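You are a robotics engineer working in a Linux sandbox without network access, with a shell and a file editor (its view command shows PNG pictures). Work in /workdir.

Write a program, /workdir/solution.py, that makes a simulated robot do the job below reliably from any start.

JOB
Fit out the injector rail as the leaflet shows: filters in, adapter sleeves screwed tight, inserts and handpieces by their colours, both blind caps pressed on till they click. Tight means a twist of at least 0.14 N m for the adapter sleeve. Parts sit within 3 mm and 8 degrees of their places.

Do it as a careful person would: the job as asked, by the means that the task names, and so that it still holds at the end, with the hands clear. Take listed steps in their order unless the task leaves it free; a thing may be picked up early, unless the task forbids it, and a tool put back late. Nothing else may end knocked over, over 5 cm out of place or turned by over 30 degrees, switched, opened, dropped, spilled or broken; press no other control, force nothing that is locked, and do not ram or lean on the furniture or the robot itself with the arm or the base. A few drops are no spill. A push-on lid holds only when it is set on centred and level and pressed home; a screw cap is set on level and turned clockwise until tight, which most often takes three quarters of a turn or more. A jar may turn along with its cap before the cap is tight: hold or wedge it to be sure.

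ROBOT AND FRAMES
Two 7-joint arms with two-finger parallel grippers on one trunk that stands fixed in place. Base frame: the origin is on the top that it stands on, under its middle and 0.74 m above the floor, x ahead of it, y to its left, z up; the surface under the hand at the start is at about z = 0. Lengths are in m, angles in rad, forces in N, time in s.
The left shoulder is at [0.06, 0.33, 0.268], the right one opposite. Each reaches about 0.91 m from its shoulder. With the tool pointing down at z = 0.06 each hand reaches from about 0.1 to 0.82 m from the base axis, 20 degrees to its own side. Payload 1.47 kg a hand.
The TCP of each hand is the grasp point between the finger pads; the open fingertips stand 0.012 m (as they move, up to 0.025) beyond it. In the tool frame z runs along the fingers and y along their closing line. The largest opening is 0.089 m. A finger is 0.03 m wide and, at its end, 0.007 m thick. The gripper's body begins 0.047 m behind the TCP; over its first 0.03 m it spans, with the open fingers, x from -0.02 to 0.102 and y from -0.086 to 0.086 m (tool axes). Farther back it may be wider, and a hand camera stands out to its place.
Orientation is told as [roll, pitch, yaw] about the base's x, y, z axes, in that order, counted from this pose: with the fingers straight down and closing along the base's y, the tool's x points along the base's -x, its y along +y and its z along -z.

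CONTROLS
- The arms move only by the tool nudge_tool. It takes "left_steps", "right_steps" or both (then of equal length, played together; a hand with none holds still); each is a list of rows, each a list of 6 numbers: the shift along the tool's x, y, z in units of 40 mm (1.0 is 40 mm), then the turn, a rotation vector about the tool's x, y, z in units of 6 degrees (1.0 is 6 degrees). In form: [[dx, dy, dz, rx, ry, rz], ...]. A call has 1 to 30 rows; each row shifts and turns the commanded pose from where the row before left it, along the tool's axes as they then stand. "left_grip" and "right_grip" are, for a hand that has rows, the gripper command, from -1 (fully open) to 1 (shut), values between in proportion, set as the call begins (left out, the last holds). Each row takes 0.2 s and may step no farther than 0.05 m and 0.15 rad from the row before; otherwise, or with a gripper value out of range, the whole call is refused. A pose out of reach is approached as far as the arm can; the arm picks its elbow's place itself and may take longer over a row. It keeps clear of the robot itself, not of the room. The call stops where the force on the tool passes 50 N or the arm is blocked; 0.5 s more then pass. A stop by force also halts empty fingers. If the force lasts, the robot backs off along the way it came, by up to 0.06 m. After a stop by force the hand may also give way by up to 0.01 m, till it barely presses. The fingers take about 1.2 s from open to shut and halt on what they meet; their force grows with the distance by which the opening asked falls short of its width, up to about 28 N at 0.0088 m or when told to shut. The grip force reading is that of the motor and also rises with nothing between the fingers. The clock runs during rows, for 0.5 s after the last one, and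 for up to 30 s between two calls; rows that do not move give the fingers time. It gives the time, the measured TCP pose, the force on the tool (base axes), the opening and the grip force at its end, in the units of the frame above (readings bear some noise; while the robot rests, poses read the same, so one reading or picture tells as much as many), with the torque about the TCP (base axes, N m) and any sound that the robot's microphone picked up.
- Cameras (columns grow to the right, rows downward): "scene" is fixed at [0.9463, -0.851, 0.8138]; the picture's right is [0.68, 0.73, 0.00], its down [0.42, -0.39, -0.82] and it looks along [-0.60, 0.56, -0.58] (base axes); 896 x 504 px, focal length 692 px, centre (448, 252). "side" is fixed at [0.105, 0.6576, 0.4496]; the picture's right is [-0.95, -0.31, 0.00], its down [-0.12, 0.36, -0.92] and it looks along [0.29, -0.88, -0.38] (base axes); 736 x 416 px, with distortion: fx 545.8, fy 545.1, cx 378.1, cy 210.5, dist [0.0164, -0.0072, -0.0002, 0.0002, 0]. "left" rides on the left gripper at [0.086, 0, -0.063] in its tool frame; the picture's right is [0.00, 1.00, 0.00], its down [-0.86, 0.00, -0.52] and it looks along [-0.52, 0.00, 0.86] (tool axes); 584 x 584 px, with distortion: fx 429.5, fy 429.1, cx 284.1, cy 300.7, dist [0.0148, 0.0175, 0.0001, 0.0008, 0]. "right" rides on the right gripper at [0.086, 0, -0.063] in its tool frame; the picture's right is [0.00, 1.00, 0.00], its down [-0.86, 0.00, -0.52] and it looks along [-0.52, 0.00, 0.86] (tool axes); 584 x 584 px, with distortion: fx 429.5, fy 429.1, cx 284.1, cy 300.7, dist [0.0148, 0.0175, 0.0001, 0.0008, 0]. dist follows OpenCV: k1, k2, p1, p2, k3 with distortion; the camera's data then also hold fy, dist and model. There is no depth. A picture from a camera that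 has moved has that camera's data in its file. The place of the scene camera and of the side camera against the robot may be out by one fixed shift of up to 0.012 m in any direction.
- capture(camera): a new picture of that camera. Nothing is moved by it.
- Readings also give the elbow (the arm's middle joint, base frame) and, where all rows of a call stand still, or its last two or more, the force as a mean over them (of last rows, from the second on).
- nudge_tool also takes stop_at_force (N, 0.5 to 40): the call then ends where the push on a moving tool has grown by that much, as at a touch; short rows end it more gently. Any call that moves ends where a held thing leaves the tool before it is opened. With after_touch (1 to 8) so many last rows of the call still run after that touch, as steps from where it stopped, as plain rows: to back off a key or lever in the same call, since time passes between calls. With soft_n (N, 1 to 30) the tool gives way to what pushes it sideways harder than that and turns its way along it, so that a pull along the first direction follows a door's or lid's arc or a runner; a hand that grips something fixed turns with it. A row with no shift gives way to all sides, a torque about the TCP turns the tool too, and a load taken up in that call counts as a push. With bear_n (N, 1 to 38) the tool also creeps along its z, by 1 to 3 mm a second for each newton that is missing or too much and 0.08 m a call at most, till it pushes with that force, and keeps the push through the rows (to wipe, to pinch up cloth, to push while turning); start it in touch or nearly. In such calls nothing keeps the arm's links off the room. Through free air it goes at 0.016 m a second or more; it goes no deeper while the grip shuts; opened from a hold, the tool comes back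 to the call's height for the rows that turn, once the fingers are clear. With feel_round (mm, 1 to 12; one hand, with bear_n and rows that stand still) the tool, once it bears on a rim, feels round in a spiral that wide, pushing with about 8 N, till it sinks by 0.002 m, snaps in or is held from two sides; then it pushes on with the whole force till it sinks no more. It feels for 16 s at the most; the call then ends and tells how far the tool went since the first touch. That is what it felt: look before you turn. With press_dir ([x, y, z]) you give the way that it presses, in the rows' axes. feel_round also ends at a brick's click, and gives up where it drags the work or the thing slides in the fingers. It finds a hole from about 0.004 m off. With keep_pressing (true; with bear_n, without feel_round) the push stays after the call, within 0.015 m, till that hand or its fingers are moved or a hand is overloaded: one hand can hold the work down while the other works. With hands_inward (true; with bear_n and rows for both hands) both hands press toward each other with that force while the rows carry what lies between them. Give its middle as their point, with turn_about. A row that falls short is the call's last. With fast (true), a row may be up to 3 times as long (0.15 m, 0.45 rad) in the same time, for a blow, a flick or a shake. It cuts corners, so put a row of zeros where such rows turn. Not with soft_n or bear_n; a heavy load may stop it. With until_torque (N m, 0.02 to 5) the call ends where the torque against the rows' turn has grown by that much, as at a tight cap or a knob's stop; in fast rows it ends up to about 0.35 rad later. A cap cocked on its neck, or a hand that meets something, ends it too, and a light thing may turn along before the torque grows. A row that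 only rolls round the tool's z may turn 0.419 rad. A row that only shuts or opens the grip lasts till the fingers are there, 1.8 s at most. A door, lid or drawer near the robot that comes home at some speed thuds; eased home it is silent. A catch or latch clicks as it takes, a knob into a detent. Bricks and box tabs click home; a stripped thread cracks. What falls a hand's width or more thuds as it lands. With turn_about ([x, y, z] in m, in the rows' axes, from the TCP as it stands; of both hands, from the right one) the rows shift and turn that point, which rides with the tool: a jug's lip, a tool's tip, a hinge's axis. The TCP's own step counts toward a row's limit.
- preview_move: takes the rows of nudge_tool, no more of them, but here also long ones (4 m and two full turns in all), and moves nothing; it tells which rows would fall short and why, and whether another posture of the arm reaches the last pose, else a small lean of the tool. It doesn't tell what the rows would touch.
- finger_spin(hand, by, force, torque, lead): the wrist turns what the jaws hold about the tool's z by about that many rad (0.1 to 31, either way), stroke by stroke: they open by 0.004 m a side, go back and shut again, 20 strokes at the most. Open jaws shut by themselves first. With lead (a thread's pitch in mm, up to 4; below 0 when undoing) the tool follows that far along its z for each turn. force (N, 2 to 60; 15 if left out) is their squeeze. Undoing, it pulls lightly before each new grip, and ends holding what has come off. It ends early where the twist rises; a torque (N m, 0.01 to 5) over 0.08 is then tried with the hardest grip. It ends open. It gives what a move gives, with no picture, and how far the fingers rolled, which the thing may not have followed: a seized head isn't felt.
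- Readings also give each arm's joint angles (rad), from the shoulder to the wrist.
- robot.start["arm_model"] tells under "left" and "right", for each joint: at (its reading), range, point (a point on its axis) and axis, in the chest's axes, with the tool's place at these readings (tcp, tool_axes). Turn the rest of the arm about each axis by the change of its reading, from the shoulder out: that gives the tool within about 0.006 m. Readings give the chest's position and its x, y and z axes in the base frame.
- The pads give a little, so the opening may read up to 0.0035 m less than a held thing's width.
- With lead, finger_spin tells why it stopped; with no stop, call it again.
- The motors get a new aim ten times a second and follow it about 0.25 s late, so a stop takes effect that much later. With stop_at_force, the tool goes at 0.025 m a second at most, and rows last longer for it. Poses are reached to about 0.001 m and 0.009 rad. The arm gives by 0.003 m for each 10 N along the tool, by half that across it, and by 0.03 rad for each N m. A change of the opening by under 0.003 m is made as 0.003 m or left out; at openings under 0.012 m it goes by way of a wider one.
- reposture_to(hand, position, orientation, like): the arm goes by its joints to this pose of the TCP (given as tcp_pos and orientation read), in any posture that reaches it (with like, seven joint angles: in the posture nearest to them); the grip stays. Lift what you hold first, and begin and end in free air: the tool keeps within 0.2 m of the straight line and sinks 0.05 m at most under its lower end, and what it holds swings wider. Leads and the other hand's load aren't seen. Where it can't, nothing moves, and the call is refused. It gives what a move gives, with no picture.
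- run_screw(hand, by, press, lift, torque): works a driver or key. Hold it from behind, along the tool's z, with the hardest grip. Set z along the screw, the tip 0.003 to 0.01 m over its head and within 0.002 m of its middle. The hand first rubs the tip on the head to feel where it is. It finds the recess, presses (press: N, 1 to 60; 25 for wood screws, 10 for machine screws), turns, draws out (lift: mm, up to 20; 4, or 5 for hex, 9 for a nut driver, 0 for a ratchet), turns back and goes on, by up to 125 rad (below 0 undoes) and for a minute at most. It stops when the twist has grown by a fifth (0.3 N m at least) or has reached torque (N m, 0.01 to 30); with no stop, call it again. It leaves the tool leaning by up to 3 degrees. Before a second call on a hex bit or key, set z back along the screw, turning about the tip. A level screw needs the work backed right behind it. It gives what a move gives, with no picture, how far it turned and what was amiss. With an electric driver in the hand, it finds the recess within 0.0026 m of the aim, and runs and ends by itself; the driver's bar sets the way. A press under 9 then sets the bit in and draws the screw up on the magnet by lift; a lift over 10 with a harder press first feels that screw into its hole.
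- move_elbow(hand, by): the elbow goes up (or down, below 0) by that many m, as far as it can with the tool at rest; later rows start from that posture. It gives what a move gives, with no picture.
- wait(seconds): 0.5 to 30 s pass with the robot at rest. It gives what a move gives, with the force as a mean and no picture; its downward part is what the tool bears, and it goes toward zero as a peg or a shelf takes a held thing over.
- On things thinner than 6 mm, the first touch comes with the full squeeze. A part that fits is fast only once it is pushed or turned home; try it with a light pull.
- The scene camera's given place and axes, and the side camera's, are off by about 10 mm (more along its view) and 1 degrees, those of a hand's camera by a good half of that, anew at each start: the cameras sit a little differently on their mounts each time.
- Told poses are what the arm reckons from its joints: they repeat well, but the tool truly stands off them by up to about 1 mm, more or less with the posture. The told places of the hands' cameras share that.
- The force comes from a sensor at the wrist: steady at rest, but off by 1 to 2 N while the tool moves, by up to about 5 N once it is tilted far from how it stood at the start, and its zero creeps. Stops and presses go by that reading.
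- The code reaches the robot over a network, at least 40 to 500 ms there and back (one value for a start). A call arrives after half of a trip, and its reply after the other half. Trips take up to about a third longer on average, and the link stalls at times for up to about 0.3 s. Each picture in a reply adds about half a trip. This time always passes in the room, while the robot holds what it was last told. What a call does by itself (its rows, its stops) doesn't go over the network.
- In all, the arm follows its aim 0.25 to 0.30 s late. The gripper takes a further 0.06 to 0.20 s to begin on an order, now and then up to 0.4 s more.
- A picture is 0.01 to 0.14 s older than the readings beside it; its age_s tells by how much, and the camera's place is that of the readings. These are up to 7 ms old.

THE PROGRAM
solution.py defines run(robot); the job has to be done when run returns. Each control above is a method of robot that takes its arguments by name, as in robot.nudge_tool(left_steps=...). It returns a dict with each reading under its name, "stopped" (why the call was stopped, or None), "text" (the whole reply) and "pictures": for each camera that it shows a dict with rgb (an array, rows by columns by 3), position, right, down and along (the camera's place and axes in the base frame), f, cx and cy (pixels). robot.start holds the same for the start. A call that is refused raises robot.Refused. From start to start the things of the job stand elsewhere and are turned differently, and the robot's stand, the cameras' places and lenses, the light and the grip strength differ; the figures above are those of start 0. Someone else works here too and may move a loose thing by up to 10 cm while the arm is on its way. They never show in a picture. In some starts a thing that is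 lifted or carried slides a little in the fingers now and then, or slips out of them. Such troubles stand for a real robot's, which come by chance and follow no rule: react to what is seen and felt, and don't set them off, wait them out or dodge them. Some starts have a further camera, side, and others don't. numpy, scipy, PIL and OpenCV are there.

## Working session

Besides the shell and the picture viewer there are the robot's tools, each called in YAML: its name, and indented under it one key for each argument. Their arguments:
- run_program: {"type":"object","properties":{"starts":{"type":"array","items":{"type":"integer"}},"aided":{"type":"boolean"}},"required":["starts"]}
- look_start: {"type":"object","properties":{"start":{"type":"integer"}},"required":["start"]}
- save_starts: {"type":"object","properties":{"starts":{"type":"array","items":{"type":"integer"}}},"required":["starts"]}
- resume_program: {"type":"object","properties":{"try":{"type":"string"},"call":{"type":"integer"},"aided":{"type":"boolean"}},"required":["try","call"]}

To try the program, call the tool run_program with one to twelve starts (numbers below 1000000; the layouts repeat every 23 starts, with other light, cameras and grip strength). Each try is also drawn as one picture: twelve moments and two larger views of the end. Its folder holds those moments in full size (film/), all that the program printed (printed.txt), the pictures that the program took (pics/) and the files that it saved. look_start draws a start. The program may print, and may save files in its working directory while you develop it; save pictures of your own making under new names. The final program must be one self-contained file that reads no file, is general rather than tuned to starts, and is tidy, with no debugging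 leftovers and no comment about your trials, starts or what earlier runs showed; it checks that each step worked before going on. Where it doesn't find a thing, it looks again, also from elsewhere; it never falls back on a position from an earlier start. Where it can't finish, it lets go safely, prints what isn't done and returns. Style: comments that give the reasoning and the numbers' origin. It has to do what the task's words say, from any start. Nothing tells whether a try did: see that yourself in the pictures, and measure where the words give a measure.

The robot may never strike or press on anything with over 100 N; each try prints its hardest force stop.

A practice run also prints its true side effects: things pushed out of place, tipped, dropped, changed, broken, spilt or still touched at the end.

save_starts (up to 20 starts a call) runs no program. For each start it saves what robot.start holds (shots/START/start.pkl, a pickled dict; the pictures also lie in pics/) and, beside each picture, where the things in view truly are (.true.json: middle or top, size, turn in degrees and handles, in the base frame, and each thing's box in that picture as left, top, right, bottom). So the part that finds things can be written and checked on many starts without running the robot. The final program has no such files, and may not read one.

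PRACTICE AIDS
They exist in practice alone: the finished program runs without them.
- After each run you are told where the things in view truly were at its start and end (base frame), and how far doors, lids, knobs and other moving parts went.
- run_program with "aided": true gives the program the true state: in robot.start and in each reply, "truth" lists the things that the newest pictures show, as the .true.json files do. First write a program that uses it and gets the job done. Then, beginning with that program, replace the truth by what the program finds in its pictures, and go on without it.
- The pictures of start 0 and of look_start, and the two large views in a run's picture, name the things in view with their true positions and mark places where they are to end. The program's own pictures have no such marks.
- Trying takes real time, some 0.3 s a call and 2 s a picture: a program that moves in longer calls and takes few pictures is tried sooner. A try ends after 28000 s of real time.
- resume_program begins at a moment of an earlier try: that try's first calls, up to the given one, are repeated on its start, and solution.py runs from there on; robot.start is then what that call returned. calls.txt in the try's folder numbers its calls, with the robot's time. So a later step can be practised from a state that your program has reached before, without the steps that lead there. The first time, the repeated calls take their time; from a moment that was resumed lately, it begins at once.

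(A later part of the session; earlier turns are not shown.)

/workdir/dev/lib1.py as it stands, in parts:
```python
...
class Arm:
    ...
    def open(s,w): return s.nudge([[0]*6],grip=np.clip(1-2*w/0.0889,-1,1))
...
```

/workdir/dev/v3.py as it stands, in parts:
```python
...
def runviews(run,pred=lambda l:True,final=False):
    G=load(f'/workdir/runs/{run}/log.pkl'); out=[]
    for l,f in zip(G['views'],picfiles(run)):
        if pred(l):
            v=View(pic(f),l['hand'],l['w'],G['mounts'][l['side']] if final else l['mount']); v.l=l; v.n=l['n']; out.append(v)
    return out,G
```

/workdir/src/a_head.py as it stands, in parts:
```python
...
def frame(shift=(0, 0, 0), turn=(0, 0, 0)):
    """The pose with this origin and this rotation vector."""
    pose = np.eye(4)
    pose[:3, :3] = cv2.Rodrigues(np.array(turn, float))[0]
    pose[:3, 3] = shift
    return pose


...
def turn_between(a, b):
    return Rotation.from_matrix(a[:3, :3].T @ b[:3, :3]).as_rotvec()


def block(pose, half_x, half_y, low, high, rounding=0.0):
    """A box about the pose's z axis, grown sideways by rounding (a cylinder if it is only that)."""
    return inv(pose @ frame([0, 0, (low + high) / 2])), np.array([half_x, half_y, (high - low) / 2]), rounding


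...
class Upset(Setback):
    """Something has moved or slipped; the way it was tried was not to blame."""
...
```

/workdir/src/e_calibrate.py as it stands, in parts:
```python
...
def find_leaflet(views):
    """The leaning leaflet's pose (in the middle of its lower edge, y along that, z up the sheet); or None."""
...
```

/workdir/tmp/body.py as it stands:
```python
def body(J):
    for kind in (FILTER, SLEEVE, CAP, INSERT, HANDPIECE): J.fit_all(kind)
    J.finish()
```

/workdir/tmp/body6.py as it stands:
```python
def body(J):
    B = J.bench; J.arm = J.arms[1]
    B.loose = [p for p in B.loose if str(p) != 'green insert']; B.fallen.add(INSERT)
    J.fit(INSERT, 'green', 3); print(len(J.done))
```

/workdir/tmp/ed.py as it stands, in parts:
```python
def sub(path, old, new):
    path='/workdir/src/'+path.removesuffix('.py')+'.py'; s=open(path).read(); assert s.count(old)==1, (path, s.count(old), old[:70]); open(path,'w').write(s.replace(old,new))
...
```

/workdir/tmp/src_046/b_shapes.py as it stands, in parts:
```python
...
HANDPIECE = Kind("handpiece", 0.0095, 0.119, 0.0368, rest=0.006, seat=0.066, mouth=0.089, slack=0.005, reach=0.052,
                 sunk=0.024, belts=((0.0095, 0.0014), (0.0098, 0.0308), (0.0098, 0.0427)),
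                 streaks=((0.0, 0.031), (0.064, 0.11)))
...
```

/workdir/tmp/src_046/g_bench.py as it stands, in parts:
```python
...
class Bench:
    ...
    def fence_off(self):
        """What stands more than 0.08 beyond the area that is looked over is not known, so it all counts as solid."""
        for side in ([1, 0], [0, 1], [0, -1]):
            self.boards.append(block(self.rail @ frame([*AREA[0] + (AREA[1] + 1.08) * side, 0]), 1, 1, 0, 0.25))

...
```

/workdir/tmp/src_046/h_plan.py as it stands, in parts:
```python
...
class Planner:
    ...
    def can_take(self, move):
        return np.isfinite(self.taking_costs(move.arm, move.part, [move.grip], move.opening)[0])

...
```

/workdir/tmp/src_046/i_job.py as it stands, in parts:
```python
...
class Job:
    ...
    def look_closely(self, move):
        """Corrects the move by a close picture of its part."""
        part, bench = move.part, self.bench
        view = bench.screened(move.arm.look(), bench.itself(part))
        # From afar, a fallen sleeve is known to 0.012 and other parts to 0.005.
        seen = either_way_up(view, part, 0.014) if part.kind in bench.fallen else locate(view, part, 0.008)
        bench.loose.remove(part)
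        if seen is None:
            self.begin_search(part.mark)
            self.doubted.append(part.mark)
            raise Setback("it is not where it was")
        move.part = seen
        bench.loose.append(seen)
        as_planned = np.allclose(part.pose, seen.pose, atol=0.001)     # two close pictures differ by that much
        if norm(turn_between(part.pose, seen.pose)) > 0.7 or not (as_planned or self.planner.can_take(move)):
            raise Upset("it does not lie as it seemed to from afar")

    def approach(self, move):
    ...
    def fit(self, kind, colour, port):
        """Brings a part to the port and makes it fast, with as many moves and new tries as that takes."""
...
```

View /workdir/runs/047_start145/film.png

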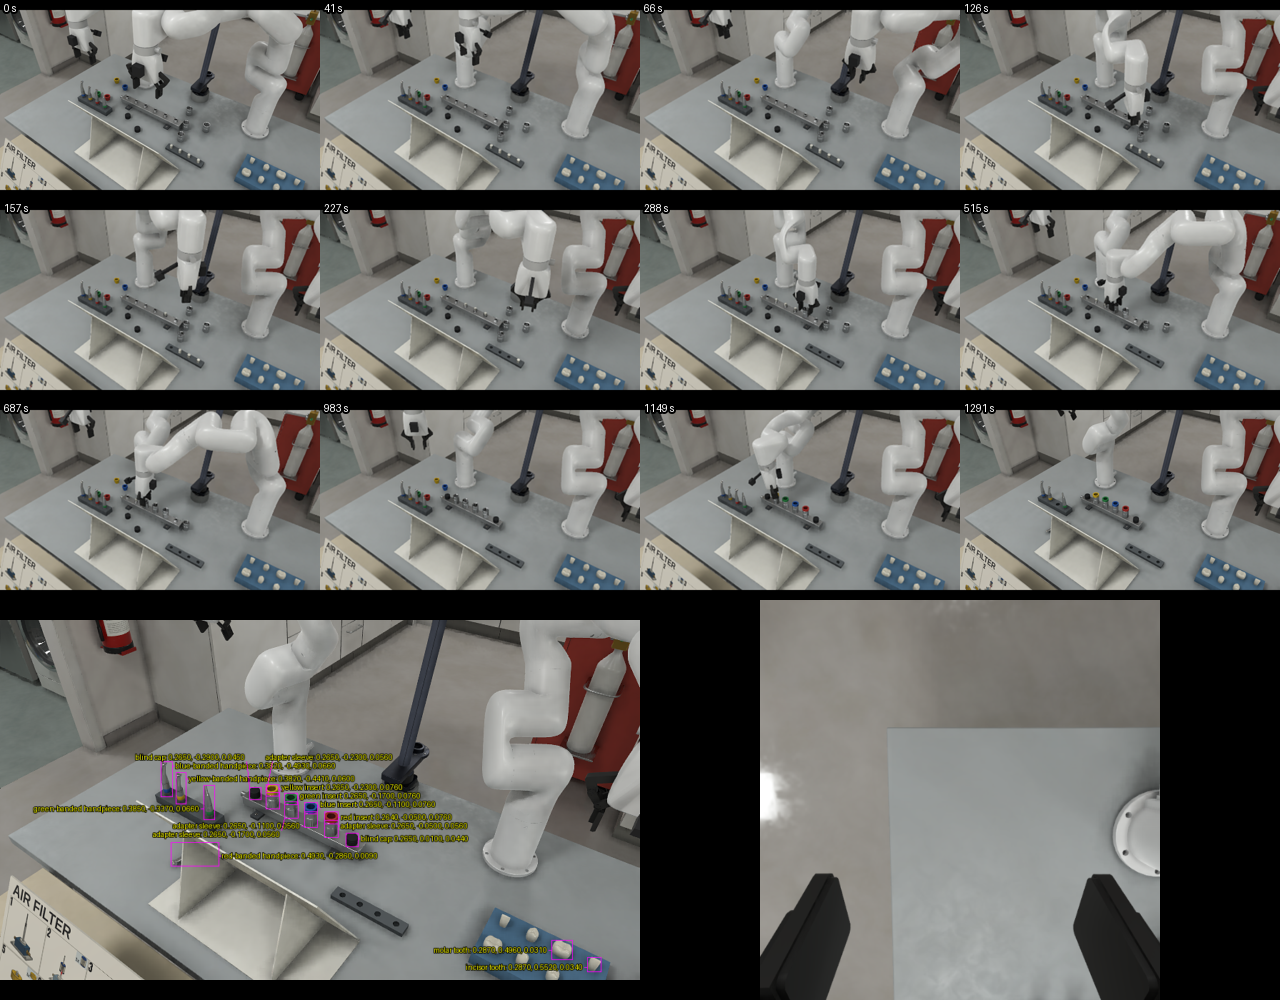

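```bash
cd /workdir && cat dev/t93.py; cat dev/tail.py; cat runs/047_start145/out.txt | cut -c1-200 | head -60
```

```text
from t28 import *
cases=(('046_start143',15,'blue',2,(595,640)),('046_start143',17,'blue',2,(595,640)),('046_start144',17,'yellow',4,(693,740)),('046_start145',14,'red',1,(452,500)),('046_start145',17,'red',1,(452,500)),('037_start132',14,'red',1,(468,480)))
for run,n,col,port,(lo,hi) in cases:
    J,B=bench_of(run,None if n==17 else n); B.loose=[p for p in B.loose if p.colour!=col]
    slab=find_leaflet(runviews(run,lambda l:'survey_parts' in l['who'])[0])@frame([0.049,0,0]); B.boards=[block(slab, 0.05, 0.213, -0.01, 0.06), block(slab, 0.05, 0.228, 0.06, 0.31)]; B.fence_off()
    try: V,G=runviews(run,lambda l:lo<l['n']<hi and 'look_from' in l['who'])
    except Exception as e: print(run,e); continue
    ps=[p for v in V[:5] for p in find_parts(B.screened(v,B.loose)) if p.colour==col and p.kind is HANDPIECE]
    print(run,n,[(p.mark.round(4).tolist(),round(p.score,2),bool(B.has_room_for(p))) for p in ps])
    if not ps: continue
    p=best_of(ps); B.loose.append(p); P=Planner(J.arms,B,port); P.busy=J.arms[1]
    print('   in leaflet',apply(B.boards[0][0],p.mark)+[0.049,0,0.025],'room',P.room(p,[p.pose]+[frame(apply(frame(turn=UP*(p.heading+t)),[0,-0.02,0]))@p.pose for t in (0,np.pi)]),[round(lowest_cost(f(p)),1) for f in (P.turning,P.shifting,P.raking)])
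    m=P.next_move([p],J.arms[1]); print('   ',m and (m.arm.side,m.hover,np.degrees(np.arcsin(m.grip[2,:2])).round(),apply(inv(m.held),[0,0,0.024]).round(3)))


# ================= development logging (not part of the final program) =================
import sys as _sys, pickle as _pickle, time as _time, traceback as _tb
np.set_printoptions(precision=4, suppress=True, linewidth=200)
_run, _LOG = run, []
_out = None
def log(*a): print(*a, file=_out, flush=True)
class _Proxy:
    def __init__(s, r): s._r = r; s.n = 0; s.start = r.start; s.Refused = r.Refused; s.clock = 0
    def __getattr__(s, name):
        f = getattr(s._r, name)
        def call(**k):
            s.n += 1
            who = '/'.join(x.name for x in _tb.extract_stack()[-6:-1] if x.name not in ('nudge', 'move', 'wrapped', 'run', '<module>'))
            try: d = f(**k)
            except s.Refused as e:
                log(s.n, name, who, 'REFUSED', e); raise
            if name == 'capture': s.truth = d.get('truth')
            if name == 'preview_move' and 'fall short' in d['text']: log(s.n, 'preview', d['text'][:400].replace('\n', ' | '))
            if name in ('capture', 'preview_move'): return d
            side = k.get('hand') or ('left' if 'left_steps' in k else 'right')
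            opts = {a: (round(b, 2) if isinstance(b, float) else b) for a, b in k.items() if a not in ('hand', 'position', 'orientation', 'like', 'press_dir') and not a.endswith('steps')}
            s.clock = d['clock']
            log(s.n, f"{d['clock']:.0f}s", side[0], who[-40:], opts or '', np.array(d[side + '_tcp_pos']), 'w', d[side + '_width'], d[side + '_grip_force'], 'F', np.array(d[side + '_contact_force']),
                'q7', round(d[side + '_joint angles'][6], 1), (d.get('stopped') or '')[:150], d.get('heard') or '', *[f'{x}={d[x]}' for x in ('fingers rolled', 'strokes') if x in d])
            return d
        return call
_look = Arm.look
def _look2(self):
    v = _look(self); v.n = self.robot.n
    _LOG.append(dict(n=v.n, truth=self.robot.truth, side=self.side, hand=v.hand, w=v.width, mount=self.mount, aim=self.aim, who=[x.name for x in _tb.extract_stack()[-4:-1]]))
    log(v.n, '  look', self.side[0], 'pose-aim', np.round((self.pose - self.aim)[:3, 3] * 1e3, 1), np.round(turn_between(self.aim, self.pose) * 1e3, 0))
    return v
Arm.look = _look2
def _ypr(p): return f'y{np.degrees(yaw_of(p)):.0f}p{np.degrees(np.arcsin(p[2, 0])):.0f}r{np.degrees(np.arcsin(p[2, 1])):.0f}'
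def _fmt(x):
    if isinstance(x, Part): return f'<{x} {x.pos if x.stance == 1 else x.mark} {x.score:.2f}' + (f' {" ~^"[1 - x.stance]}h{np.degrees(x.heading):.0f} t{np.degrees(np.arcsin(np.clip(x.pose[2, 2], -1, 1))):.0f}' if x.kind is HANDPIECE or x.stance != 1 else '') + '>'
    if isinstance(x, Move): return f'Move({x.arm.side} {_fmt(x.part)} {_ypr(x.grip)} -> {_fmt(x.target)} {_ypr(x.goal)} w {x.width:.3f} hover {x.hover:.3f})'
    if isinstance(x, list) and len(x) > 10 and isinstance(x[0], np.ndarray): return f'way(z {x[3][2, 3]:.3f} mid {x[len(x) // 2][:2, 3]})'
    if isinstance(x, np.ndarray) and x.shape == (4, 4): return f'{x[:3, 3]}r{np.round(cv2.Rodrigues(x[:3, :3].copy())[0].ravel(), 3)}'
    if isinstance(x, (list, tuple)): return '(' + ' '.join(map(_fmt, x)) + ')'
    if isinstance(x, View): return 'view'
    if isinstance(x, Kind): return x.name
    if isinstance(x, Arm): return x.side
    if isinstance(x, float): return f'{x:.4f}'
    return '' if isinstance(x, (Job, Bench, Planner)) else str(x)
def _wrap(owner, name, args=True):
    f = getattr(owner, name, None) if owner else globals().get(name)
    if f is None: return
    def wrapped(*a, **k):
        inner = any(x.name in ('find_parts', 'find_fallen') for x in _tb.extract_stack()[-10:])
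        t = _time.process_time()
        try: r = f(*a, **k)
        except Setback as e:
            log('    ', name, 'SETBACK', e); raise
        if not inner: log('    ', name, _fmt(a) if args else '', '->', _fmt(r), f'{_time.process_time() - t:.1f}s')
        return r
    if owner: setattr(owner, name, wrapped)
    else: globals()[name] = wrapped
for _n in ('find_rail', 'mount_and_rail', 'read_labels', 'find_leaflet'): _wrap(None, _n, False)
for _n in ('locate', 'see_held'): _wrap(None, _n)
for _n in ('fit', 'rake', 'take', 'set_in', 'screw', 'press_on', 'sits', 'put_back', 'transfer', 'see_heading', 'search', 'see_to_port'): _wrap(Job, _n, _n in ('fit', 'sits', 'see_heading'))
_wrap(Planner, 'next_move')
_SNAPS = {}
def _snap(J):
    B = J.bench; P = lambda ps: [(p.kind.name, p.colour, p.pose.copy(), p.score) for p in ps]
    return dict(loose=P(B.loose), fitted=P(B.fitted), holders=B.holders, boards=B.boards, clearings=set(B.clearings), ports={a.side: p.copy() for a, p in B.ports.items()})
def _restore(J, S):
    B = J.bench; K = {k.name: k for k in (FILTER, SLEEVE, CAP, INSERT, HANDPIECE)}; P = lambda ps: [Part(K[k], c, p, s) for k, c, p, s in ps]
    B.loose, B.fitted, B.holders, B.boards, B.clearings = P(S['loose']), P(S['fitted']), S['holders'], S['boards'], (S['clearings'] if isinstance(S['clearings'],set) else set())
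    B.ports = {a: S['ports'][a.side] for a in J.arms}
_fit = Job.fit
def _fit2(self, *a):
    _SNAPS.setdefault(len(self.bench.fitted), dict(_snap(self), call=self.arms[0].robot.n)); _fit(self, *a)
Job.fit = _fit2
_note = Bench.note
def _note2(self, view, *sort):
    old = list(self.loose); t = _time.process_time(); _note(self, view, *sort)
    log('     note +', _fmt([p for p in self.loose if p not in old]), '-', _fmt([p for p in old if p not in self.loose]), f'{_time.process_time() - t:.1f}s')
Bench.note = _note2
_init = Job.__init__
def _init2(self, robot):
    global _job
    _init(self, robot); _job = self
Job.__init__ = _init2
def run(robot):
    global _out
    _out = open('out.txt', 'w')
    try: _run(_Proxy(robot))
    except Exception: log(_tb.format_exc()); print(_tb.format_exc()[-600:])
    log('loose', _fmt(_job.bench.loose))
    _pickle.dump(dict(views=_LOG, snaps=_SNAPS, rail=_job.bench.rail, mounts={a.side: a.mount for a in _job.arms}), open('log.pkl', 'wb'))
1 1203s r search/look_from/bring/reposture/call  [ 0.3189 -0.1496  0.3286] w 0.0888 0.0 F [-0.8  0.7  0. ] q7 -2.4  
2   look r pose-aim [0.3 0.1 0.1] [1. 1. 1.]
     note + (<red handpiece [ 0.471  -0.279   0.0095] 0.74 ~h-29 t0>) - () 2.1s
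     search  -> (<red handpiece [ 0.471  -0.279   0.0095] 0.74 ~h-29 t0>) 2.3s
     next_move ( (<red handpiece [ 0.471  -0.279   0.0095] 0.74 ~h-29 t0>) right) -> None 1.0s
3 1207s r search/look_from/bring/reposture/call  [ 0.2396 -0.1399  0.3284] w 0.0888 0.0 F [-0.3  0.2 -0.4] q7 -2.3  
4   look r pose-aim [-0.   0.5 -0.1] [ 2.  0. -1.]
     note + () - () 2.7s
5 1213s r search/look_from/bring/reposture/call  [ 0.4361 -0.1583  0.3289] w 0.0888 0.1 F [-0.8  0.5 -0.4] q7 -2.5  
6   look r pose-aim [-0.1  0.5  0.3] [ 1. -1.  2.]
     note + () - () 2.0s
7 1218s r look_from/bring/park/reposture/call  [ 0.2995 -0.4996  0.3604] w 0.0888 0.0 F [-0.4  0.   0.1] q7 -0.6  
8 1221s l search/look_from/bring/reposture/call  [0.2394 0.1193 0.3286] w 0.0424 0.1 F [-0.8 -0.4  0.2] q7 -2.4  
9 1223s l search/look_from/open_to/call {'left_grip': -1.0} [0.2393 0.1194 0.3285] w 0.0888 0.1 F [-0.8 -0.3  0.3] q7 -2.4  
10   look l pose-aim [ 0.1 -0.3  0. ] [ 3. -2. -1.]
     note + () - () 2.2s
11 1229s l look_from/bring/park/reposture/call  [0.3002 0.5007 0.3604] w 0.0888 0.1 F [-0.6 -0.5  0.1] q7 -0.6  
12 1233s r search/look_from/bring/reposture/call  [ 0.2267 -0.3652  0.3283] w 0.0888 0.0 F [-0.2 -0.1 -0.6] q7 2.0  
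13   look r pose-aim [-0.4 -0.  -0.1] [-1.  1.  0.]
     note + () - () 2.1s
14 1237s r search/look_from/bring/reposture/call  [ 0.4271 -0.3643  0.3289] w 0.0888 0.1 F [-1.1  0.  -0.3] q7 2.5  
15   look r pose-aim [0.  0.3 0.2] [1. 4. 0.]
     note + () - () 1.5s
16 1245s r search/look_from/bring/reposture/call  [0.4324 0.0928 0.3291] w 0.0888 0.0 F [-0.4  0.2 -0.7] q7 -1.8  
17   look r pose-aim [0.7 0.2 0.4] [1. 2. 1.]
     note + () - () 1.8s
18 1250s r search/look_from/bring/reposture/call  [ 0.0193 -0.1413  0.3282] w 0.0888 0.0 F [-0.8  0.2 -0.5] q7 -1.6  
19   look r pose-aim [-0.1 -0.4 -0.3] [-0. -2.  5.]
     note + () - () 2.2s
20 1256s r look_from/bring/park/reposture/call  [ 0.2996 -0.5     0.3604] w 0.0888 0.0 F [-0.1  0.1  0.2] q7 -0.6  
21 1259s l search/look_from/bring/reposture/call  [0.018  0.1287 0.3283] w 0.0888 0.1 F [-0.7 -0.3  0.4] q7 -1.7  
22   look l pose-aim [-0.4 -0.3 -0.2] [3. 3. 4.]
     note + () - () 1.7s
23 1264s l look_from/bring/park/reposture/call  [0.2999 0.5012 0.3605] w 0.0888 0.1 F [-0.7 -0.2  0.4] q7 -0.6  
24 1267s r search/look_from/bring/reposture/call  [0.2188 0.2986 0.3285] w 0.0888 0.1 F [-0.3  0.4 -0.1] q7 -1.0  
25   look r pose-aim [-0.1  0.6  0.5] [-3. -2.  1.]
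     note + () - () 2.0s
26 1274s r search/look_from/bring/reposture/call  [ 0.2399 -0.6203  0.3285] w 0.0888 0.0 F [-0.5  0.3 -0.9] q7 2.2  
27   look r pose-aim [0.2 0.  0.1] [2. 3. 1.]
     note + () - () 1.0s
28 1280s r search/look_from/bring/reposture/call  [0.3936 0.2867 0.3281] w 0.0888 0.1 F [-0.2  0.1  0.1] q7 -0.7  
29   look r pose-aim [-0.2  0.2  0.5] [ 0.  1. -3.]
     note + () - () 1.3s
30 1286s r search/look_from/bring/reposture/call  [ 0.4386 -0.6108  0.3291] w 0.0888 0.1 F [-0.9  0.2 -0.5] q7 2.4  
31   look r pose-aim [-0.4 -0.2  0.5] [ 0. -1.  2.]
     note + () - () 1.2s
32 1291s r search/look_from/bring/reposture/call  [ 0.0194 -0.6201  0.3282] w 0.0888 0.1 F [-0.6 -0.1 -0.8] q7 1.6  
33   look r pose-aim [-0.5  0.4 -0.3] [3. 3. 2.]
     note + () - () 0.7s
     search  -> (<red handpiece [ 0.471  -0.279   0.0095] 0.74 ~h-29 t0>) 24.7s
     next_move ( (<red handpiece [ 0.471  -0.279   0.0095] 0.74 ~h-29 t0>) right) -> None 1.0s
     fit ( handpiece red 1) -> None 29.0s
loose (<green handpiece [ 0.3839 -0.3379  0.006 ] 0.70  h0 t90> <yellow handpiece [ 0.384  -0.4406  0.006 ] 0.93  h0 t90> <blue handpiece [ 0.3838 -0.4934  0.006 ] 0.85  h0 t90> <red handpiece [ 0.471
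```

```bash
cd /workdir/dev && cat > t94.py <<'E'
from t28 import *
import sys
run,col,port=sys.argv[1],sys.argv[2],int(sys.argv[3])
L=find_leaflet(runviews(run,lambda l:'survey_parts' in l['who'])[0])
open('/workdir/tmp/body6.py','w').write(f'''def body(J):
    B = J.bench; J.arm = J.arms[1]
    slab = np.array({L.tolist()}) @ frame([0.049, 0, 0])
    B.boards = [block(slab, 0.05, 0.213, -0.01, 0.06), block(slab, 0.05, 0.228, 0.06, 0.31)]; B.fence_off()
    B.loose = [p for p in B.loose if str(p) != '{col} handpiece']; B.fallen.add(HANDPIECE)
    J.fit(HANDPIECE, '{col}', {port}); print(len(J.done))
''')
E
python3 t94.py 046_start145 red 1; cd ..; python3 dev/resume.py 046_start145 14 tmp/body6.py
```

```text
call 438
```

resume_program:
  try: "046_start145"
  call: 459

```text
start 145: the program ran to its end; ended at 1351 s after 54 calls; force stops 0; side effects: none; picture: runs/048_start145/film.png
truly, at the start (base frame, m): ceramic filter middle [0.395, 0.201, 0.016], turned -90.0 degrees; red insert middle [0.307, -0.4, 0.013], turned -111.0 degrees; red-banded handpiece middle [0.382, -0.389, 0.063], turned -180.0 degrees; ceramic filter middle [0.395, 0.156, 0.016], turned -79.0 degrees; blue insert middle [0.183, -0.381, 0.013], turned -99.0 degrees; blue-banded handpiece middle [0.382, -0.493, 0.066], turned 180.0 degrees; ceramic filter middle [0.395, 0.113, 0.016], turned -90.0 degrees; green insert middle [0.317, -0.46, 0.013], turned -111.0 degrees; green-banded handpiece middle [0.385, -0.337, 0.066], turned -180.0 degrees; ceramic filter middle [0.395, 0.069, 0.016], turned -90.0 degrees; yellow insert middle [0.16, -0.466, 0.013], turned -109.0 degrees; yellow-banded handpiece middle [0.382, -0.441, 0.06], turned -180.0 degrees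; adapter sleeve middle [0.153, 0.021, 0.022], turned -85.0 degrees; adapter sleeve middle [0.207, 0.143, 0.022], turned -116.0 degrees; adapter sleeve middle [0.251, 0.058, 0.022], turned -71.0 degrees; adapter sleeve middle [0.326, 0.075, 0.022], turned -82.0 degrees
truly, at the end (base frame, m): red insert middle [0.264, -0.05, 0.076], turned -151.0 degrees; red-banded handpiece middle [0.493, -0.286, 0.009], turned 61.0 degrees; blue insert middle [0.265, -0.11, 0.076], turned -121.0 degrees; blue-banded handpiece middle [0.382, -0.493, 0.066], turned 180.0 degrees; green insert middle [0.265, -0.17, 0.076], turned -169.0 degrees; green-banded handpiece middle [0.385, -0.337, 0.066], turned -180.0 degrees; yellow insert middle [0.265, -0.23, 0.076], turned -109.0 degrees; yellow-banded handpiece middle [0.382, -0.441, 0.06], turned -180.0 degrees; adapter sleeve middle [0.265, -0.11, 0.056], turned -85.0 degrees; adapter sleeve middle [0.265, -0.17, 0.056], turned -94.0 degrees; adapter sleeve middle [0.265, -0.23, 0.056], turned -71.0 degrees; adapter sleeve middle [0.265, -0.05, 0.056], turned -81.0 degrees; blind cap middle [0.265, 0.01, 0.044], turned -92.0 degrees; blind cap middle [0.265, -0.29, 0.045], turned -81.0 degrees; molar tooth middle [0.287, 0.496, 0.031], turned -90.0 degrees; incisor tooth middle [0.287, 0.552, 0.034], turned -90.0 degrees
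red handpiece: it does not lie as it seemed to from afar
red handpiece: it does not lie as it seemed to from afar
14
```

```bash
cd /workdir && grep -v 'look_from\|note + () - ()\|  look ' runs/048_start145/out.txt | cut -c1-260 | head -70; ls runs/048_start145/pics/*.png
```

```text
     note + (<red handpiece [ 0.4718 -0.279   0.0095] 0.70 ~h-26 t0>) - () 2.0s
     search  -> (<red handpiece [ 0.4718 -0.279   0.0095] 0.70 ~h-26 t0>) 2.2s
     next_move ( (<red handpiece [ 0.4718 -0.279   0.0095] 0.70 ~h-26 t0>) right) -> Move(right <red handpiece [ 0.4718 -0.279   0.0095] 0.70 ~h-26 t0> y154p0r0 -> <red handpiece [ 0.4629 -0.2969  0.0095] 0.00 ~h-26 t0> y154p0r0 w 0.019 hover 0.000) 1.2s
3 1210s r rake/approach/bring/reposture/call  [ 0.4505 -0.2772  0.3301] w 0.0888 0.1 F [-0.5  0.   0.2] q7 0.6  
6 1215s r rake/approach/open_to/call {'right_grip': 0.48} [ 0.4504 -0.2772  0.33  ] w 0.0232 0.1 F [-0.4  0.1  0.1] q7 0.6  
7 1224s r approach/go/call {'stop_at_force': 10} [ 0.4504 -0.2777  0.1179] w 0.0232 0.0 F [-0.4 -0.1  0.2] q7 0.6  
8 1226s r approach/go/call {'stop_at_force': 10} [ 0.4501 -0.2775  0.0883] w 0.0232 0.1 F [-0.3  0.   0.1] q7 0.6  
     locate (view <red handpiece [ 0.4718 -0.279   0.0095] 0.70 ~h-26 t0> 0.0140) -> <red handpiece [ 0.4731 -0.2794  0.0095] 0.66 ~h-26 t0> 0.2s
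10 1228s r rake/approach/call  [ 0.4505 -0.277   0.1187] w 0.0232 0.1 F [-0.4  0.3  0.2] q7 0.6  
     rake SETBACK it does not lie as it seemed to from afar
     search  -> (<red handpiece [ 0.4731 -0.2794  0.0095] 0.66 ~h-26 t0>) 0.0s
     next_move ( (<red handpiece [ 0.4731 -0.2794  0.0095] 0.66 ~h-26 t0>) right) -> Move(left <red handpiece [ 0.4731 -0.2794  0.0095] 0.66 ~h-26 t0> y154p50r0 -> <red handpiece [ 0.1647 -0.1003  0.0095] 0.00 ~h-80 t0> y100p50r0 w 0.019 hover 0.055) 1.1s
11 1231s r park/rise/call  [ 0.4499 -0.2776  0.3303] w 0.0232 0.0 F [-0.7 -0.3  0.1] q7 0.6  
12 1233s r approach/bring/park/reposture/call  [ 0.2999 -0.4998  0.3606] w 0.0232 0.1 F [-0.5  0.2  0.3] q7 -0.6  
13 1237s l take/approach/bring/reposture/call  [ 0.3816 -0.2348  0.3297] w 0.0424 0.1 F [-0.5 -1.6  0.2] q7 1.4  
16 1241s l take/approach/open_to/call {'left_grip': 0.26} [ 0.3819 -0.2346  0.3297] w 0.0333 0.1 F [-0.5 -1.5  0.1] q7 1.4  
17 1251s l approach/go/call {'stop_at_force': 10} [ 0.3816 -0.2347  0.0785] w 0.0333 0.0 F [-0.4 -1.5  0.2] q7 2.2  
18 1252s l approach/go/call {'stop_at_force': 10} [ 0.3857 -0.2359  0.0744] w 0.0333 0.1 F [-0.3 -1.6  0.3] q7 2.2  
     locate (view <red handpiece [ 0.4731 -0.2794  0.0095] 0.66 ~h-26 t0> 0.0140) -> <red handpiece [ 0.4723 -0.2788  0.0095] 0.74 ~h-30 t0> 0.3s
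20 1254s l take/approach/call  [ 0.3816 -0.2345  0.078 ] w 0.0333 0.0 F [-0.4 -1.5  0.3] q7 2.2  
     take SETBACK it does not lie as it seemed to from afar
     transfer SETBACK it does not lie as it seemed to from afar
     search  -> (<red handpiece [ 0.4723 -0.2788  0.0095] 0.74 ~h-30 t0>) 0.0s
     next_move ( (<red handpiece [ 0.4723 -0.2788  0.0095] 0.74 ~h-30 t0>) left) -> None 1.0s
21 1257s l park/rise/call  [ 0.3815 -0.2344  0.3303] w 0.0333 0.1 F [-0.3 -1.3  0.3] q7 1.4  
     search  -> (<red handpiece [ 0.4723 -0.2788  0.0095] 0.74 ~h-30 t0>) 24.8s
     next_move ( (<red handpiece [ 0.4723 -0.2788  0.0095] 0.74 ~h-30 t0>) right) -> None 1.0s
     fit ( handpiece red 1) -> None 36.0s
loose (<green handpiece [ 0.3839 -0.3379  0.006 ] 0.70  h0 t90> <yellow handpiece [ 0.384  -0.4406  0.006 ] 0.93  h0 t90> <blue handpiece [ 0.3838 -0.4934  0.006 ] 0.85  h0 t90> <red handpiece [ 0.4723 -0.2788  0.0095] 0.74 ~h-30 t0>)
runs/048_start145/pics/510_right.png
runs/048_start145/pics/512_right.png
runs/048_start145/pics/514_right.png
runs/048_start145/pics/519_right.png
runs/048_start145/pics/524_left.png
runs/048_start145/pics/529_left.png
runs/048_start145/pics/536_right.png
runs/048_start145/pics/538_right.png
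runs/048_start145/pics/542_left.png
runs/048_start145/pics/545_right.png
runs/048_start145/pics/547_right.png
runs/048_start145/pics/549_right.png
runs/048_start145/pics/551_right.png
runs/048_start145/pics/554_left.png
runs/048_start145/pics/557_right.png
runs/048_start145/pics/560_right.png
runs/048_start145/pics/562_right.png
runs/048_start145/pics/564_right.png
runs/048_start145/pics/566_right.png
```

```bash
cd /workdir && python3 -c "
from PIL import Image
fs=['510_right','514_right','519_right','529_left']
im=Image.new('RGB',(1168,1168))
for i,f in enumerate(fs): im.paste(Image.open(f'runs/048_start145/pics/{f}.png'),(584*(i%2),584*(i//2)))
im.save('tmp/m0.png')"; sed -n 1,110p src/f_arm.py
```

```text
# ---------------------------------------------------------------------------------------------
# The arms
# ---------------------------------------------------------------------------------------------

DOWN = np.diag([-1.0, 1.0, -1.0, 1.0])   # the tool's pose at orientation [0, 0, 0]
TRAVEL = 0.33       # reposture_to may sink by 0.05: from here the fingertips still clear all that stands on the bench
WIDEST = 0.0889
AIR = 0.007         # between a part and each of the open fingers


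def tool_pose(point, yaw, pitch=0.0):
    """The tool pointing down; it looks towards yaw, and a pitch below 0 leans it towards its camera."""
    return frame(point, UP * yaw) @ frame(turn=[0, pitch, 0]) @ DOWN


def backed(pose, distance):
    return pose @ frame([0, 0, -distance])


def way_up(pose, z, back):
    """Two poses that lead up to that height: drawn back along the fingers by at most so much, then straight up."""
    out = backed(pose, np.clip((z - pose[2, 3]) / -pose[2, 2], 0, back))
    return [out, raised(out, max(0.0, z - out[2, 3]))]


def grip_pose(kind, point, yaw, pitch=0.0):
    """The tool's pose with the part that stands on this point between its fingertips."""
    # A leaning finger dips a corner, so it takes the short parts a little higher.
    tips = point + UP * (kind.reach + 0.008 * abs(np.tan(pitch)) * (kind.height < 0.03))
    return backed(tool_pose(tips, yaw, pitch), tip_depth(2 * kind.radius))


def foothold(size):
    """How far the fingertips stay off the bench when they hold a fallen part that is this high."""
    return max(0.0015, 0.35 * size - 0.006)


def fingertips(width):
    return grid([-0.016, 0.016], np.array([-1, 1]) * (width / 2 + 0.007), [tip_depth(width)])


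def lying_grip(part, turn, aside, pitch, lift, width):
    """The tool's pose astride a lying part: turned against its axis, and set aside along the pads."""
    pose = tool_pose(part.mark, part.heading + turn, pitch)
    pose = frame(aside * np.cross(pose[:3, 1], UP)) @ pose
    lacking = part.floor + lift + foothold(2 * part.kind.radius) - apply(pose, fingertips(width))[:, 2].min()
    return backed(pose, lacking / -pose[2, 2])


def lying_grips(part, by_ends):
    """The grips on a lying part's sides or on its ends, what each costs, and the size between the pads."""
    kind = part.kind
    width = kind.height if by_ends else 2 * kind.radius
    steps = np.array([0.01, 0.02, 0.03] if kind is HANDPIECE else [0.008, 0.013, 0.0165])
    lifts = [0, 0.003, 0.006] if part.floor > 0.002 else [0]    # off the bench, its height is known only to 0.005
    ways = grid(np.array([0, np.pi]) + by_ends * np.pi / 2, [0, *steps, *-steps], np.radians([0, -20, 20, -35, 35, 50]), lifts)
    grips = [lying_grip(part, *way, width) for way in ways]
    # Points 1 mm apart along the level line where it has that size; an insert's sides have it only on the flange.
    line = (grid([0], np.arange(-0.8 * kind.radius, 0.8 * kind.radius, 0.001), [kind.middle]) if by_ends else
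            grid([0], [0], np.arange(0.016 if kind is INSERT else 0.001, kind.height, 0.001)))
    x, _, z = np.array([apply(inv(grip) @ part.pose, line) for grip in grips]).T
    bites = ((abs(x) < 0.015) & (z < tip_depth(width) - 0.001)).sum(0)
    return grips, np.where(bites > 3, abs(ways) @ [0, 50, 3, 600], np.inf), width


def raking_pose(part, turn, aside, behind, lean, opening):
    """The tool's pose with the inner edge of a fingertip on a lying part, at an angle behind its top.

    With no turn, behind is to the left of its heading and the hand leans to the right.
    """
    edge = [aside, part.kind.radius * np.sin(behind), part.kind.radius * np.cos(behind)]
    pose = frame(part.mark, UP * (part.heading + turn)) @ frame(edge, [lean, 0, 0]) @ DOWN
    return pose @ frame([0, -opening / 2, -tip_depth(opening)])


def corner_grip(part, pitch):
    """A leaning grip whose fingertips clear the bench both now and after the quarter turn to the next stance."""
    kind, width = part.kind, 2 * part.kind.radius
    pose, ups, lacking = tool_pose(part.mark, part.heading + np.pi * (pitch < 0), pitch), [], []
    for state in (part, part.resting(part.mark, part.heading, part.stance + 1)):
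        into = state.pose @ inv(part.pose)
        ups.append(into[2, :3])
        lacking.append(foothold(width if state.stance == LYING else kind.height)
                       - apply(into @ pose, fingertips(width))[:, 2].min())
    return frame(np.linalg.solve([*ups, pose[:3, 1]], [*lacking, 0])) @ pose


class Arm:
    """One arm with its hand and camera. aim is the commanded pose, from which nudge_tool counts its rows."""

    def __init__(self, robot, side):
        self.robot, self.side = robot, side
        model, chest = robot.start["arm_model"][side], np.array(robot.start["chest position"])
        self.zero, self.limits = np.array(model["at"]), np.array(model["range"])
        # Rows stop turning the wrist at about 2.65 rad, and a straighter elbow than 0.8 rad moves poorly.
        self.limits[6], self.limits[3, 0] = (-2.65, 2.65), 0.8
        self.pivots = np.array(model["point"]) + chest
        self.axes = np.array(model["axis"]) / norm(model["axis"], axis=1, keepdims=True)
        self.tcp, self.tool = np.array(model["tcp"]) + chest, Rotation.from_matrix(np.transpose(model["tool_axes"]))
        self.base = self.pivots[0] * [1, 1, 0]
        self.sign = np.sign(self.base[1])
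        self.mount, self.offsets = CAMERA, []
        self.heard = ""     # the sounds during this arm's moves, since it last took a part
        self.read(robot.start)
        self.aim = self.pose

    def read(self, reply):
        self.pose = frame(reply[self.side + "_tcp_pos"],
```

View /workdir/tmp/m0.png

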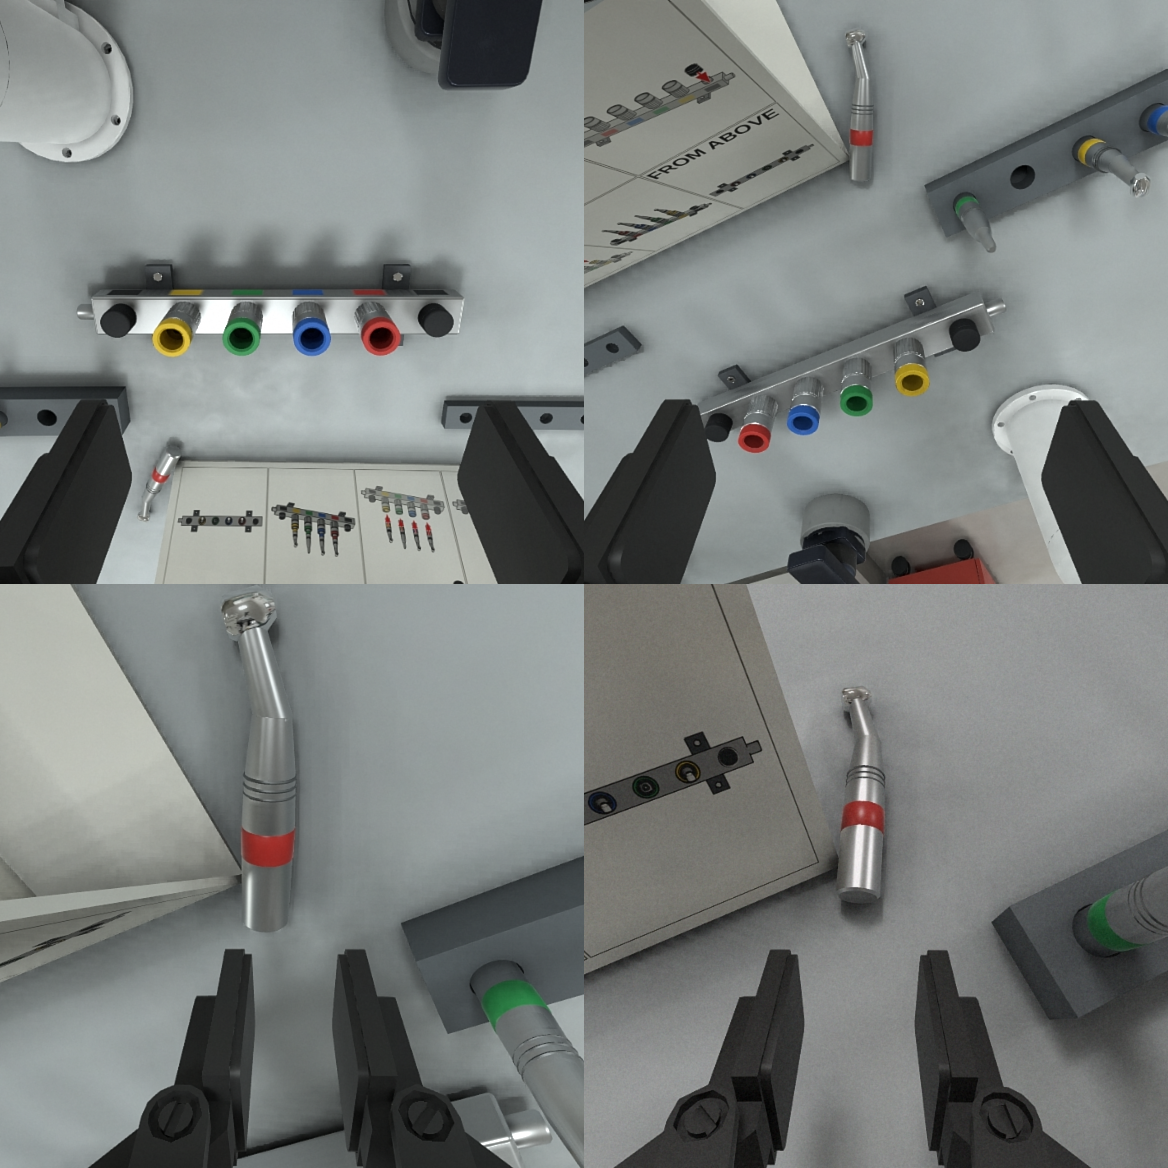

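```bash
cd /workdir/tmp && python3 - <<'E'
from ed import *
sub('i_job','''        as_planned = np.allclose(part.pose, seen.pose, atol=0.001)     # two close pictures differ by that much
        if norm(turn_between(part.pose, seen.pose)) > 0.7 or not (as_planned or self.planner.can_take(move)):
            raise Upset("it does not lie as it seemed to from afar")
''','''        turn = norm(turn_between(part.pose, seen.pose))
        if turn > 0.7 or not self.planner.can_take(move):
            if turn > 0.1 or norm(seen.mark - part.mark) > 0.002:
                raise Upset("it does not lie as it seemed to from afar")
            seen.pose = part.pose   # two close pictures differ by that much, so the grip that had room is kept
''')
E
cd ..; python3 dev/resume.py 046_start145 14 tmp/body6.py; grep -n "class Part" -A75 src/b_shapes.py
```

```text
call 438
48:class Part:
49-    kind: Kind
50-    colour: str     # a key of HUES, or "" for filters, sleeves and caps
51-    pose: np.ndarray
52-    score: float = 0.0
53-
54-    @property
55-    def pos(self):
56-        return self.pose[:3, 3]
57-
58-    @property
59-    def mark(self):
60-        return apply(self.pose, UP * self.kind.middle)
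61-
62-    @property
63-    def stance(self):
64-        return int(self.pose[2, 2] / 0.95)
65-
66-    @property
67-    def heading(self):
68-        """As seen from above: where its own x points if it is upright, and its upper end if it is lying."""
69-        return yaw_of(self.pose)
70-
71-    def overlaps(self, other):
72-        return apart(self.mark, other.mark) < self.kind.radius + other.kind.radius - 0.004
73-
74-    def at(self, pose):
75-        return Part(self.kind, self.colour, pose)
76-
77-    def resting(self, spot, heading, stance, floor=0.0):
78-        """The same part as it would rest on this spot: on the bench, or on something that is floor high."""
79-        kind = self.kind
80-        z = {UPENDED: kind.height - kind.middle, LYING: kind.radius, UPRIGHT: kind.middle}[stance]
81-        rise = np.arcsin(self.pose[2, 2]) if kind.slope and stance == self.stance == LYING else stance * np.pi / 2
82-        return self.at(tilted(kind, [*spot[:2], floor + z], heading, rise))
83-
84-    @property
85-    def floor(self):
86-        """The height of what it rests on."""
87-        return self.mark[2] - self.resting(self.mark, 0, self.stance).mark[2]
88-
89-    def __str__(self):
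90-        return f"{self.colour} {self.kind.name}".strip()
91-
92-
93-def tilted(kind, mark, heading, rise):
94-    """The pose of a part with its middle at the mark and its axis rising by that angle towards heading."""
95-    return frame(mark, UP * heading) @ frame(turn=[0, np.pi / 2 - rise, 0]) @ frame(-UP * kind.middle)
96-
97-
98-def strokes(lines, step):
99-    """Points and tangents along straight edges; the ends are left out, as corners are rounded."""
100-    points, tangents = [], []
101-    for a, b in np.array(lines, float):
102-        count = max(2, int(norm(b - a) / step))
103-        points.append(a + (b - a) * np.linspace(0.15, 0.85, count)[:, None])
104-        tangents.append(np.tile((b - a) / norm(b - a), (count, 1)))
105-    return np.vstack(points), np.vstack(tangents)
106-
107-
108-def finger_outline(width):
109-    """The fingers' edges that the hand camera sees against the bench, in the tool frame."""
110-    y, z = width / 2, tip_depth(width) - 0.0025
111-    lines = [[(0.016, y + 0.002, z), (0.016, y + 0.0069, z)],
112-             [(0.016, y + 0.0069, z), (0.016, y + 0.0069, z - 0.014)],
113-             [(0.0145, y, z + 0.0012), (-0.0145, y, z + 0.0012)],
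114-             [(-0.0145, y, z + 0.0012), (-0.0145, y, z - 0.03)]]
115-    if width < 0.05:   # only then does the block on a finger's back stand out from behind it
116-        lines += [[(0.0082, y + 0.0095, z - 0.0092), (0.0082, y + 0.0138, z - 0.0092)],
117-                  [(0.0082, y + 0.0138, z - 0.0092), (0.0082, y + 0.0138, z - 0.027)]]
118-    return strokes(np.concatenate([lines, np.multiply(lines, [1, -1, 1])]), 0.0015)
119-
120-
121-def part_outline(kind, eye):
122-    """Points and tangents of the edges that a camera at eye sees of a part; all in the part's frame."""
123-    along = np.cross(UP, circle(1.0))
```

resume_program:
  try: "046_start145"
  call: 459

```text
start 145: the program ran to its end; ended at 1321 s after 43 calls; force stops 0; side effects: none; picture: runs/049_start145/film.png
truly, at the start (base frame, m): ceramic filter middle [0.395, 0.201, 0.016], turned -90.0 degrees; red insert middle [0.307, -0.4, 0.013], turned -111.0 degrees; red-banded handpiece middle [0.382, -0.389, 0.063], turned -180.0 degrees; ceramic filter middle [0.395, 0.156, 0.016], turned -79.0 degrees; blue insert middle [0.183, -0.381, 0.013], turned -99.0 degrees; blue-banded handpiece middle [0.382, -0.493, 0.066], turned 180.0 degrees; ceramic filter middle [0.395, 0.113, 0.016], turned -90.0 degrees; green insert middle [0.317, -0.46, 0.013], turned -111.0 degrees; green-banded handpiece middle [0.385, -0.337, 0.066], turned -180.0 degrees; ceramic filter middle [0.395, 0.069, 0.016], turned -90.0 degrees; yellow insert middle [0.16, -0.466, 0.013], turned -109.0 degrees; yellow-banded handpiece middle [0.382, -0.441, 0.06], turned -180.0 degrees; adapter sleeve middle [0.153, 0.021, 0.022], turned -85.0 degrees; adapter sleeve middle [0.207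, 0.143, 0.022], turned -116.0 degrees; adapter sleeve middle [0.251, 0.058, 0.022], turned -71.0 degrees; adapter sleeve middle [0.326, 0.075, 0.022], turned -82.0 degrees
truly, at the end (base frame, m): red insert middle [0.264, -0.05, 0.076], turned -151.0 degrees; red-banded handpiece middle [0.493, -0.286, 0.009], turned 61.0 degrees; blue insert middle [0.265, -0.11, 0.076], turned -121.0 degrees; blue-banded handpiece middle [0.382, -0.493, 0.066], turned 180.0 degrees; green insert middle [0.265, -0.17, 0.076], turned -169.0 degrees; green-banded handpiece middle [0.385, -0.337, 0.066], turned -180.0 degrees; yellow insert middle [0.265, -0.23, 0.076], turned -109.0 degrees; yellow-banded handpiece middle [0.382, -0.441, 0.06], turned -180.0 degrees; adapter sleeve middle [0.265, -0.11, 0.056], turned -85.0 degrees; adapter sleeve middle [0.265, -0.17, 0.056], turned -94.0 degrees; adapter sleeve middle [0.265, -0.23, 0.056], turned -71.0 degrees; adapter sleeve middle [0.265, -0.05, 0.056], turned -81.0 degrees; blind cap middle [0.265, 0.01, 0.044], turned -92.0 degrees; blind cap middle [0.265, -0.29, 0.045], turned -81.0 degrees; molar tooth middle [0.287, 0.496, 0.031], turned -90.0 degrees; incisor tooth middle [0.287, 0.552, 0.034], turned -90.0 degrees
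red handpiece: it does not lie as it seemed to from afar
14
```

```bash
cd /workdir && grep -v 'look_from\|note + () - ()\|  look ' runs/049_start145/out.txt | cut -c1-260 | head -70; cat dev/t28.py
```

```text
     note + (<red handpiece [ 0.471  -0.2789  0.0095] 0.74 ~h-29 t0>) - () 2.3s
     search  -> (<red handpiece [ 0.471  -0.2789  0.0095] 0.74 ~h-29 t0>) 2.5s
     next_move ( (<red handpiece [ 0.471  -0.2789  0.0095] 0.74 ~h-29 t0>) right) -> Move(right <red handpiece [ 0.471  -0.2789  0.0095] 0.74 ~h-29 t0> y151p0r-0 -> <red handpiece [ 0.4613 -0.2964  0.0095] 0.00 ~h-29 t0> y151p0r-0 w 0.019 hover 0.000) 1.6s
3 1211s r rake/approach/bring/reposture/call  [ 0.4495 -0.2761  0.3304] w 0.0888 0.1 F [-0.6  0.2  0.4] q7 0.6  
6 1216s r rake/approach/open_to/call {'right_grip': 0.48} [ 0.4494 -0.2761  0.3304] w 0.0232 0.1 F [-0.6  0.5  0.2] q7 0.6  
7 1225s r approach/go/call {'stop_at_force': 10} [ 0.4497 -0.2761  0.1185] w 0.0232 0.0 F [-0.3 -0.1  0.1] q7 0.6  
8 1227s r approach/go/call {'stop_at_force': 10} [ 0.4494 -0.2762  0.0887] w 0.0232 0.1 F [-0.3  0.4  0.2] q7 0.6  
     locate (view <red handpiece [ 0.471  -0.2789  0.0095] 0.74 ~h-29 t0> 0.0140) -> <red handpiece [ 0.4731 -0.2792  0.0095] 0.88 ~h-29 t0> 0.2s
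10 1228s r rake/approach/call  [ 0.4496 -0.2762  0.1187] w 0.0232 0.0 F [-0.3  0.3 -0.3] q7 0.6  
     rake SETBACK it does not lie as it seemed to from afar
     search  -> (<red handpiece [ 0.4731 -0.2792  0.0095] 0.88 ~h-29 t0>) 0.0s
     next_move ( (<red handpiece [ 0.4731 -0.2792  0.0095] 0.88 ~h-29 t0>) right) -> None 1.0s
11 1231s r bring/rise/call  [ 0.4495 -0.2765  0.3302] w 0.0232 0.1 F [-0.9  0.1  0.2] q7 0.6  
     search  -> (<red handpiece [ 0.4731 -0.2792  0.0095] 0.88 ~h-29 t0>) 23.8s
     next_move ( (<red handpiece [ 0.4731 -0.2792  0.0095] 0.88 ~h-29 t0>) right) -> None 1.0s
     fit ( handpiece red 1) -> None 32.4s
loose (<green handpiece [ 0.3839 -0.3379  0.006 ] 0.70  h0 t90> <yellow handpiece [ 0.384  -0.4406  0.006 ] 0.93  h0 t90> <blue handpiece [ 0.3838 -0.4934  0.006 ] 0.85  h0 t90> <red handpiece [ 0.4731 -0.2792  0.0095] 0.88 ~h-29 t0>)
from v3 import *
import v3
def bench_of(run,n=None):
    G=load(f'/workdir/runs/{run}/log.pkl'); s=int(run.split('start')[1])
    class R: start=load(f'/workdir/shots/{s%23}/start.pkl')
    J=Job(R); B=J.bench; S=G['snaps'][max(G['snaps']) if n is None else n]; B.rail=G['rail']
    K = {k.name: k for k in (FILTER, SLEEVE, CAP, INSERT, HANDPIECE)}; P = lambda ps: [Part(K[k], c, p, s) for k, c, p, s in ps]
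    B.loose, B.fitted, B.holders, B.boards, B.clearings = P(S['loose']), P(S['fitted']), S['holders'], S['boards'], (S['clearings'] if isinstance(S['clearings'],set) else set())
    B.ports = {a: S['ports'][a.side] for a in J.arms}
    for a in J.arms: a.mount=G['mounts'][a.side]
    return J,B
if __name__=='__main__':
    J,B=bench_of('015_start103')
    V,G=runviews('015_start103',lambda l:l['n'] in (140,152))
    for v in V:
        B.screened(v,B.loose); print(v.pos,[round(float(clearance(np.array([v.pos]),[b])),4) for b in B.boards])
        for h in (79,79.5,80,80.3,81):
            p=Part(HANDPIECE,'red',lying_pose(np.array([0.4038,-0.0785,0.0095]),np.radians(h)))
            r=locate(v,p,0.008); print(v.n,h,v.shows(apply(p.pose,part_points(HANDPIECE))).mean(),r and (r.mark,r.score))
```

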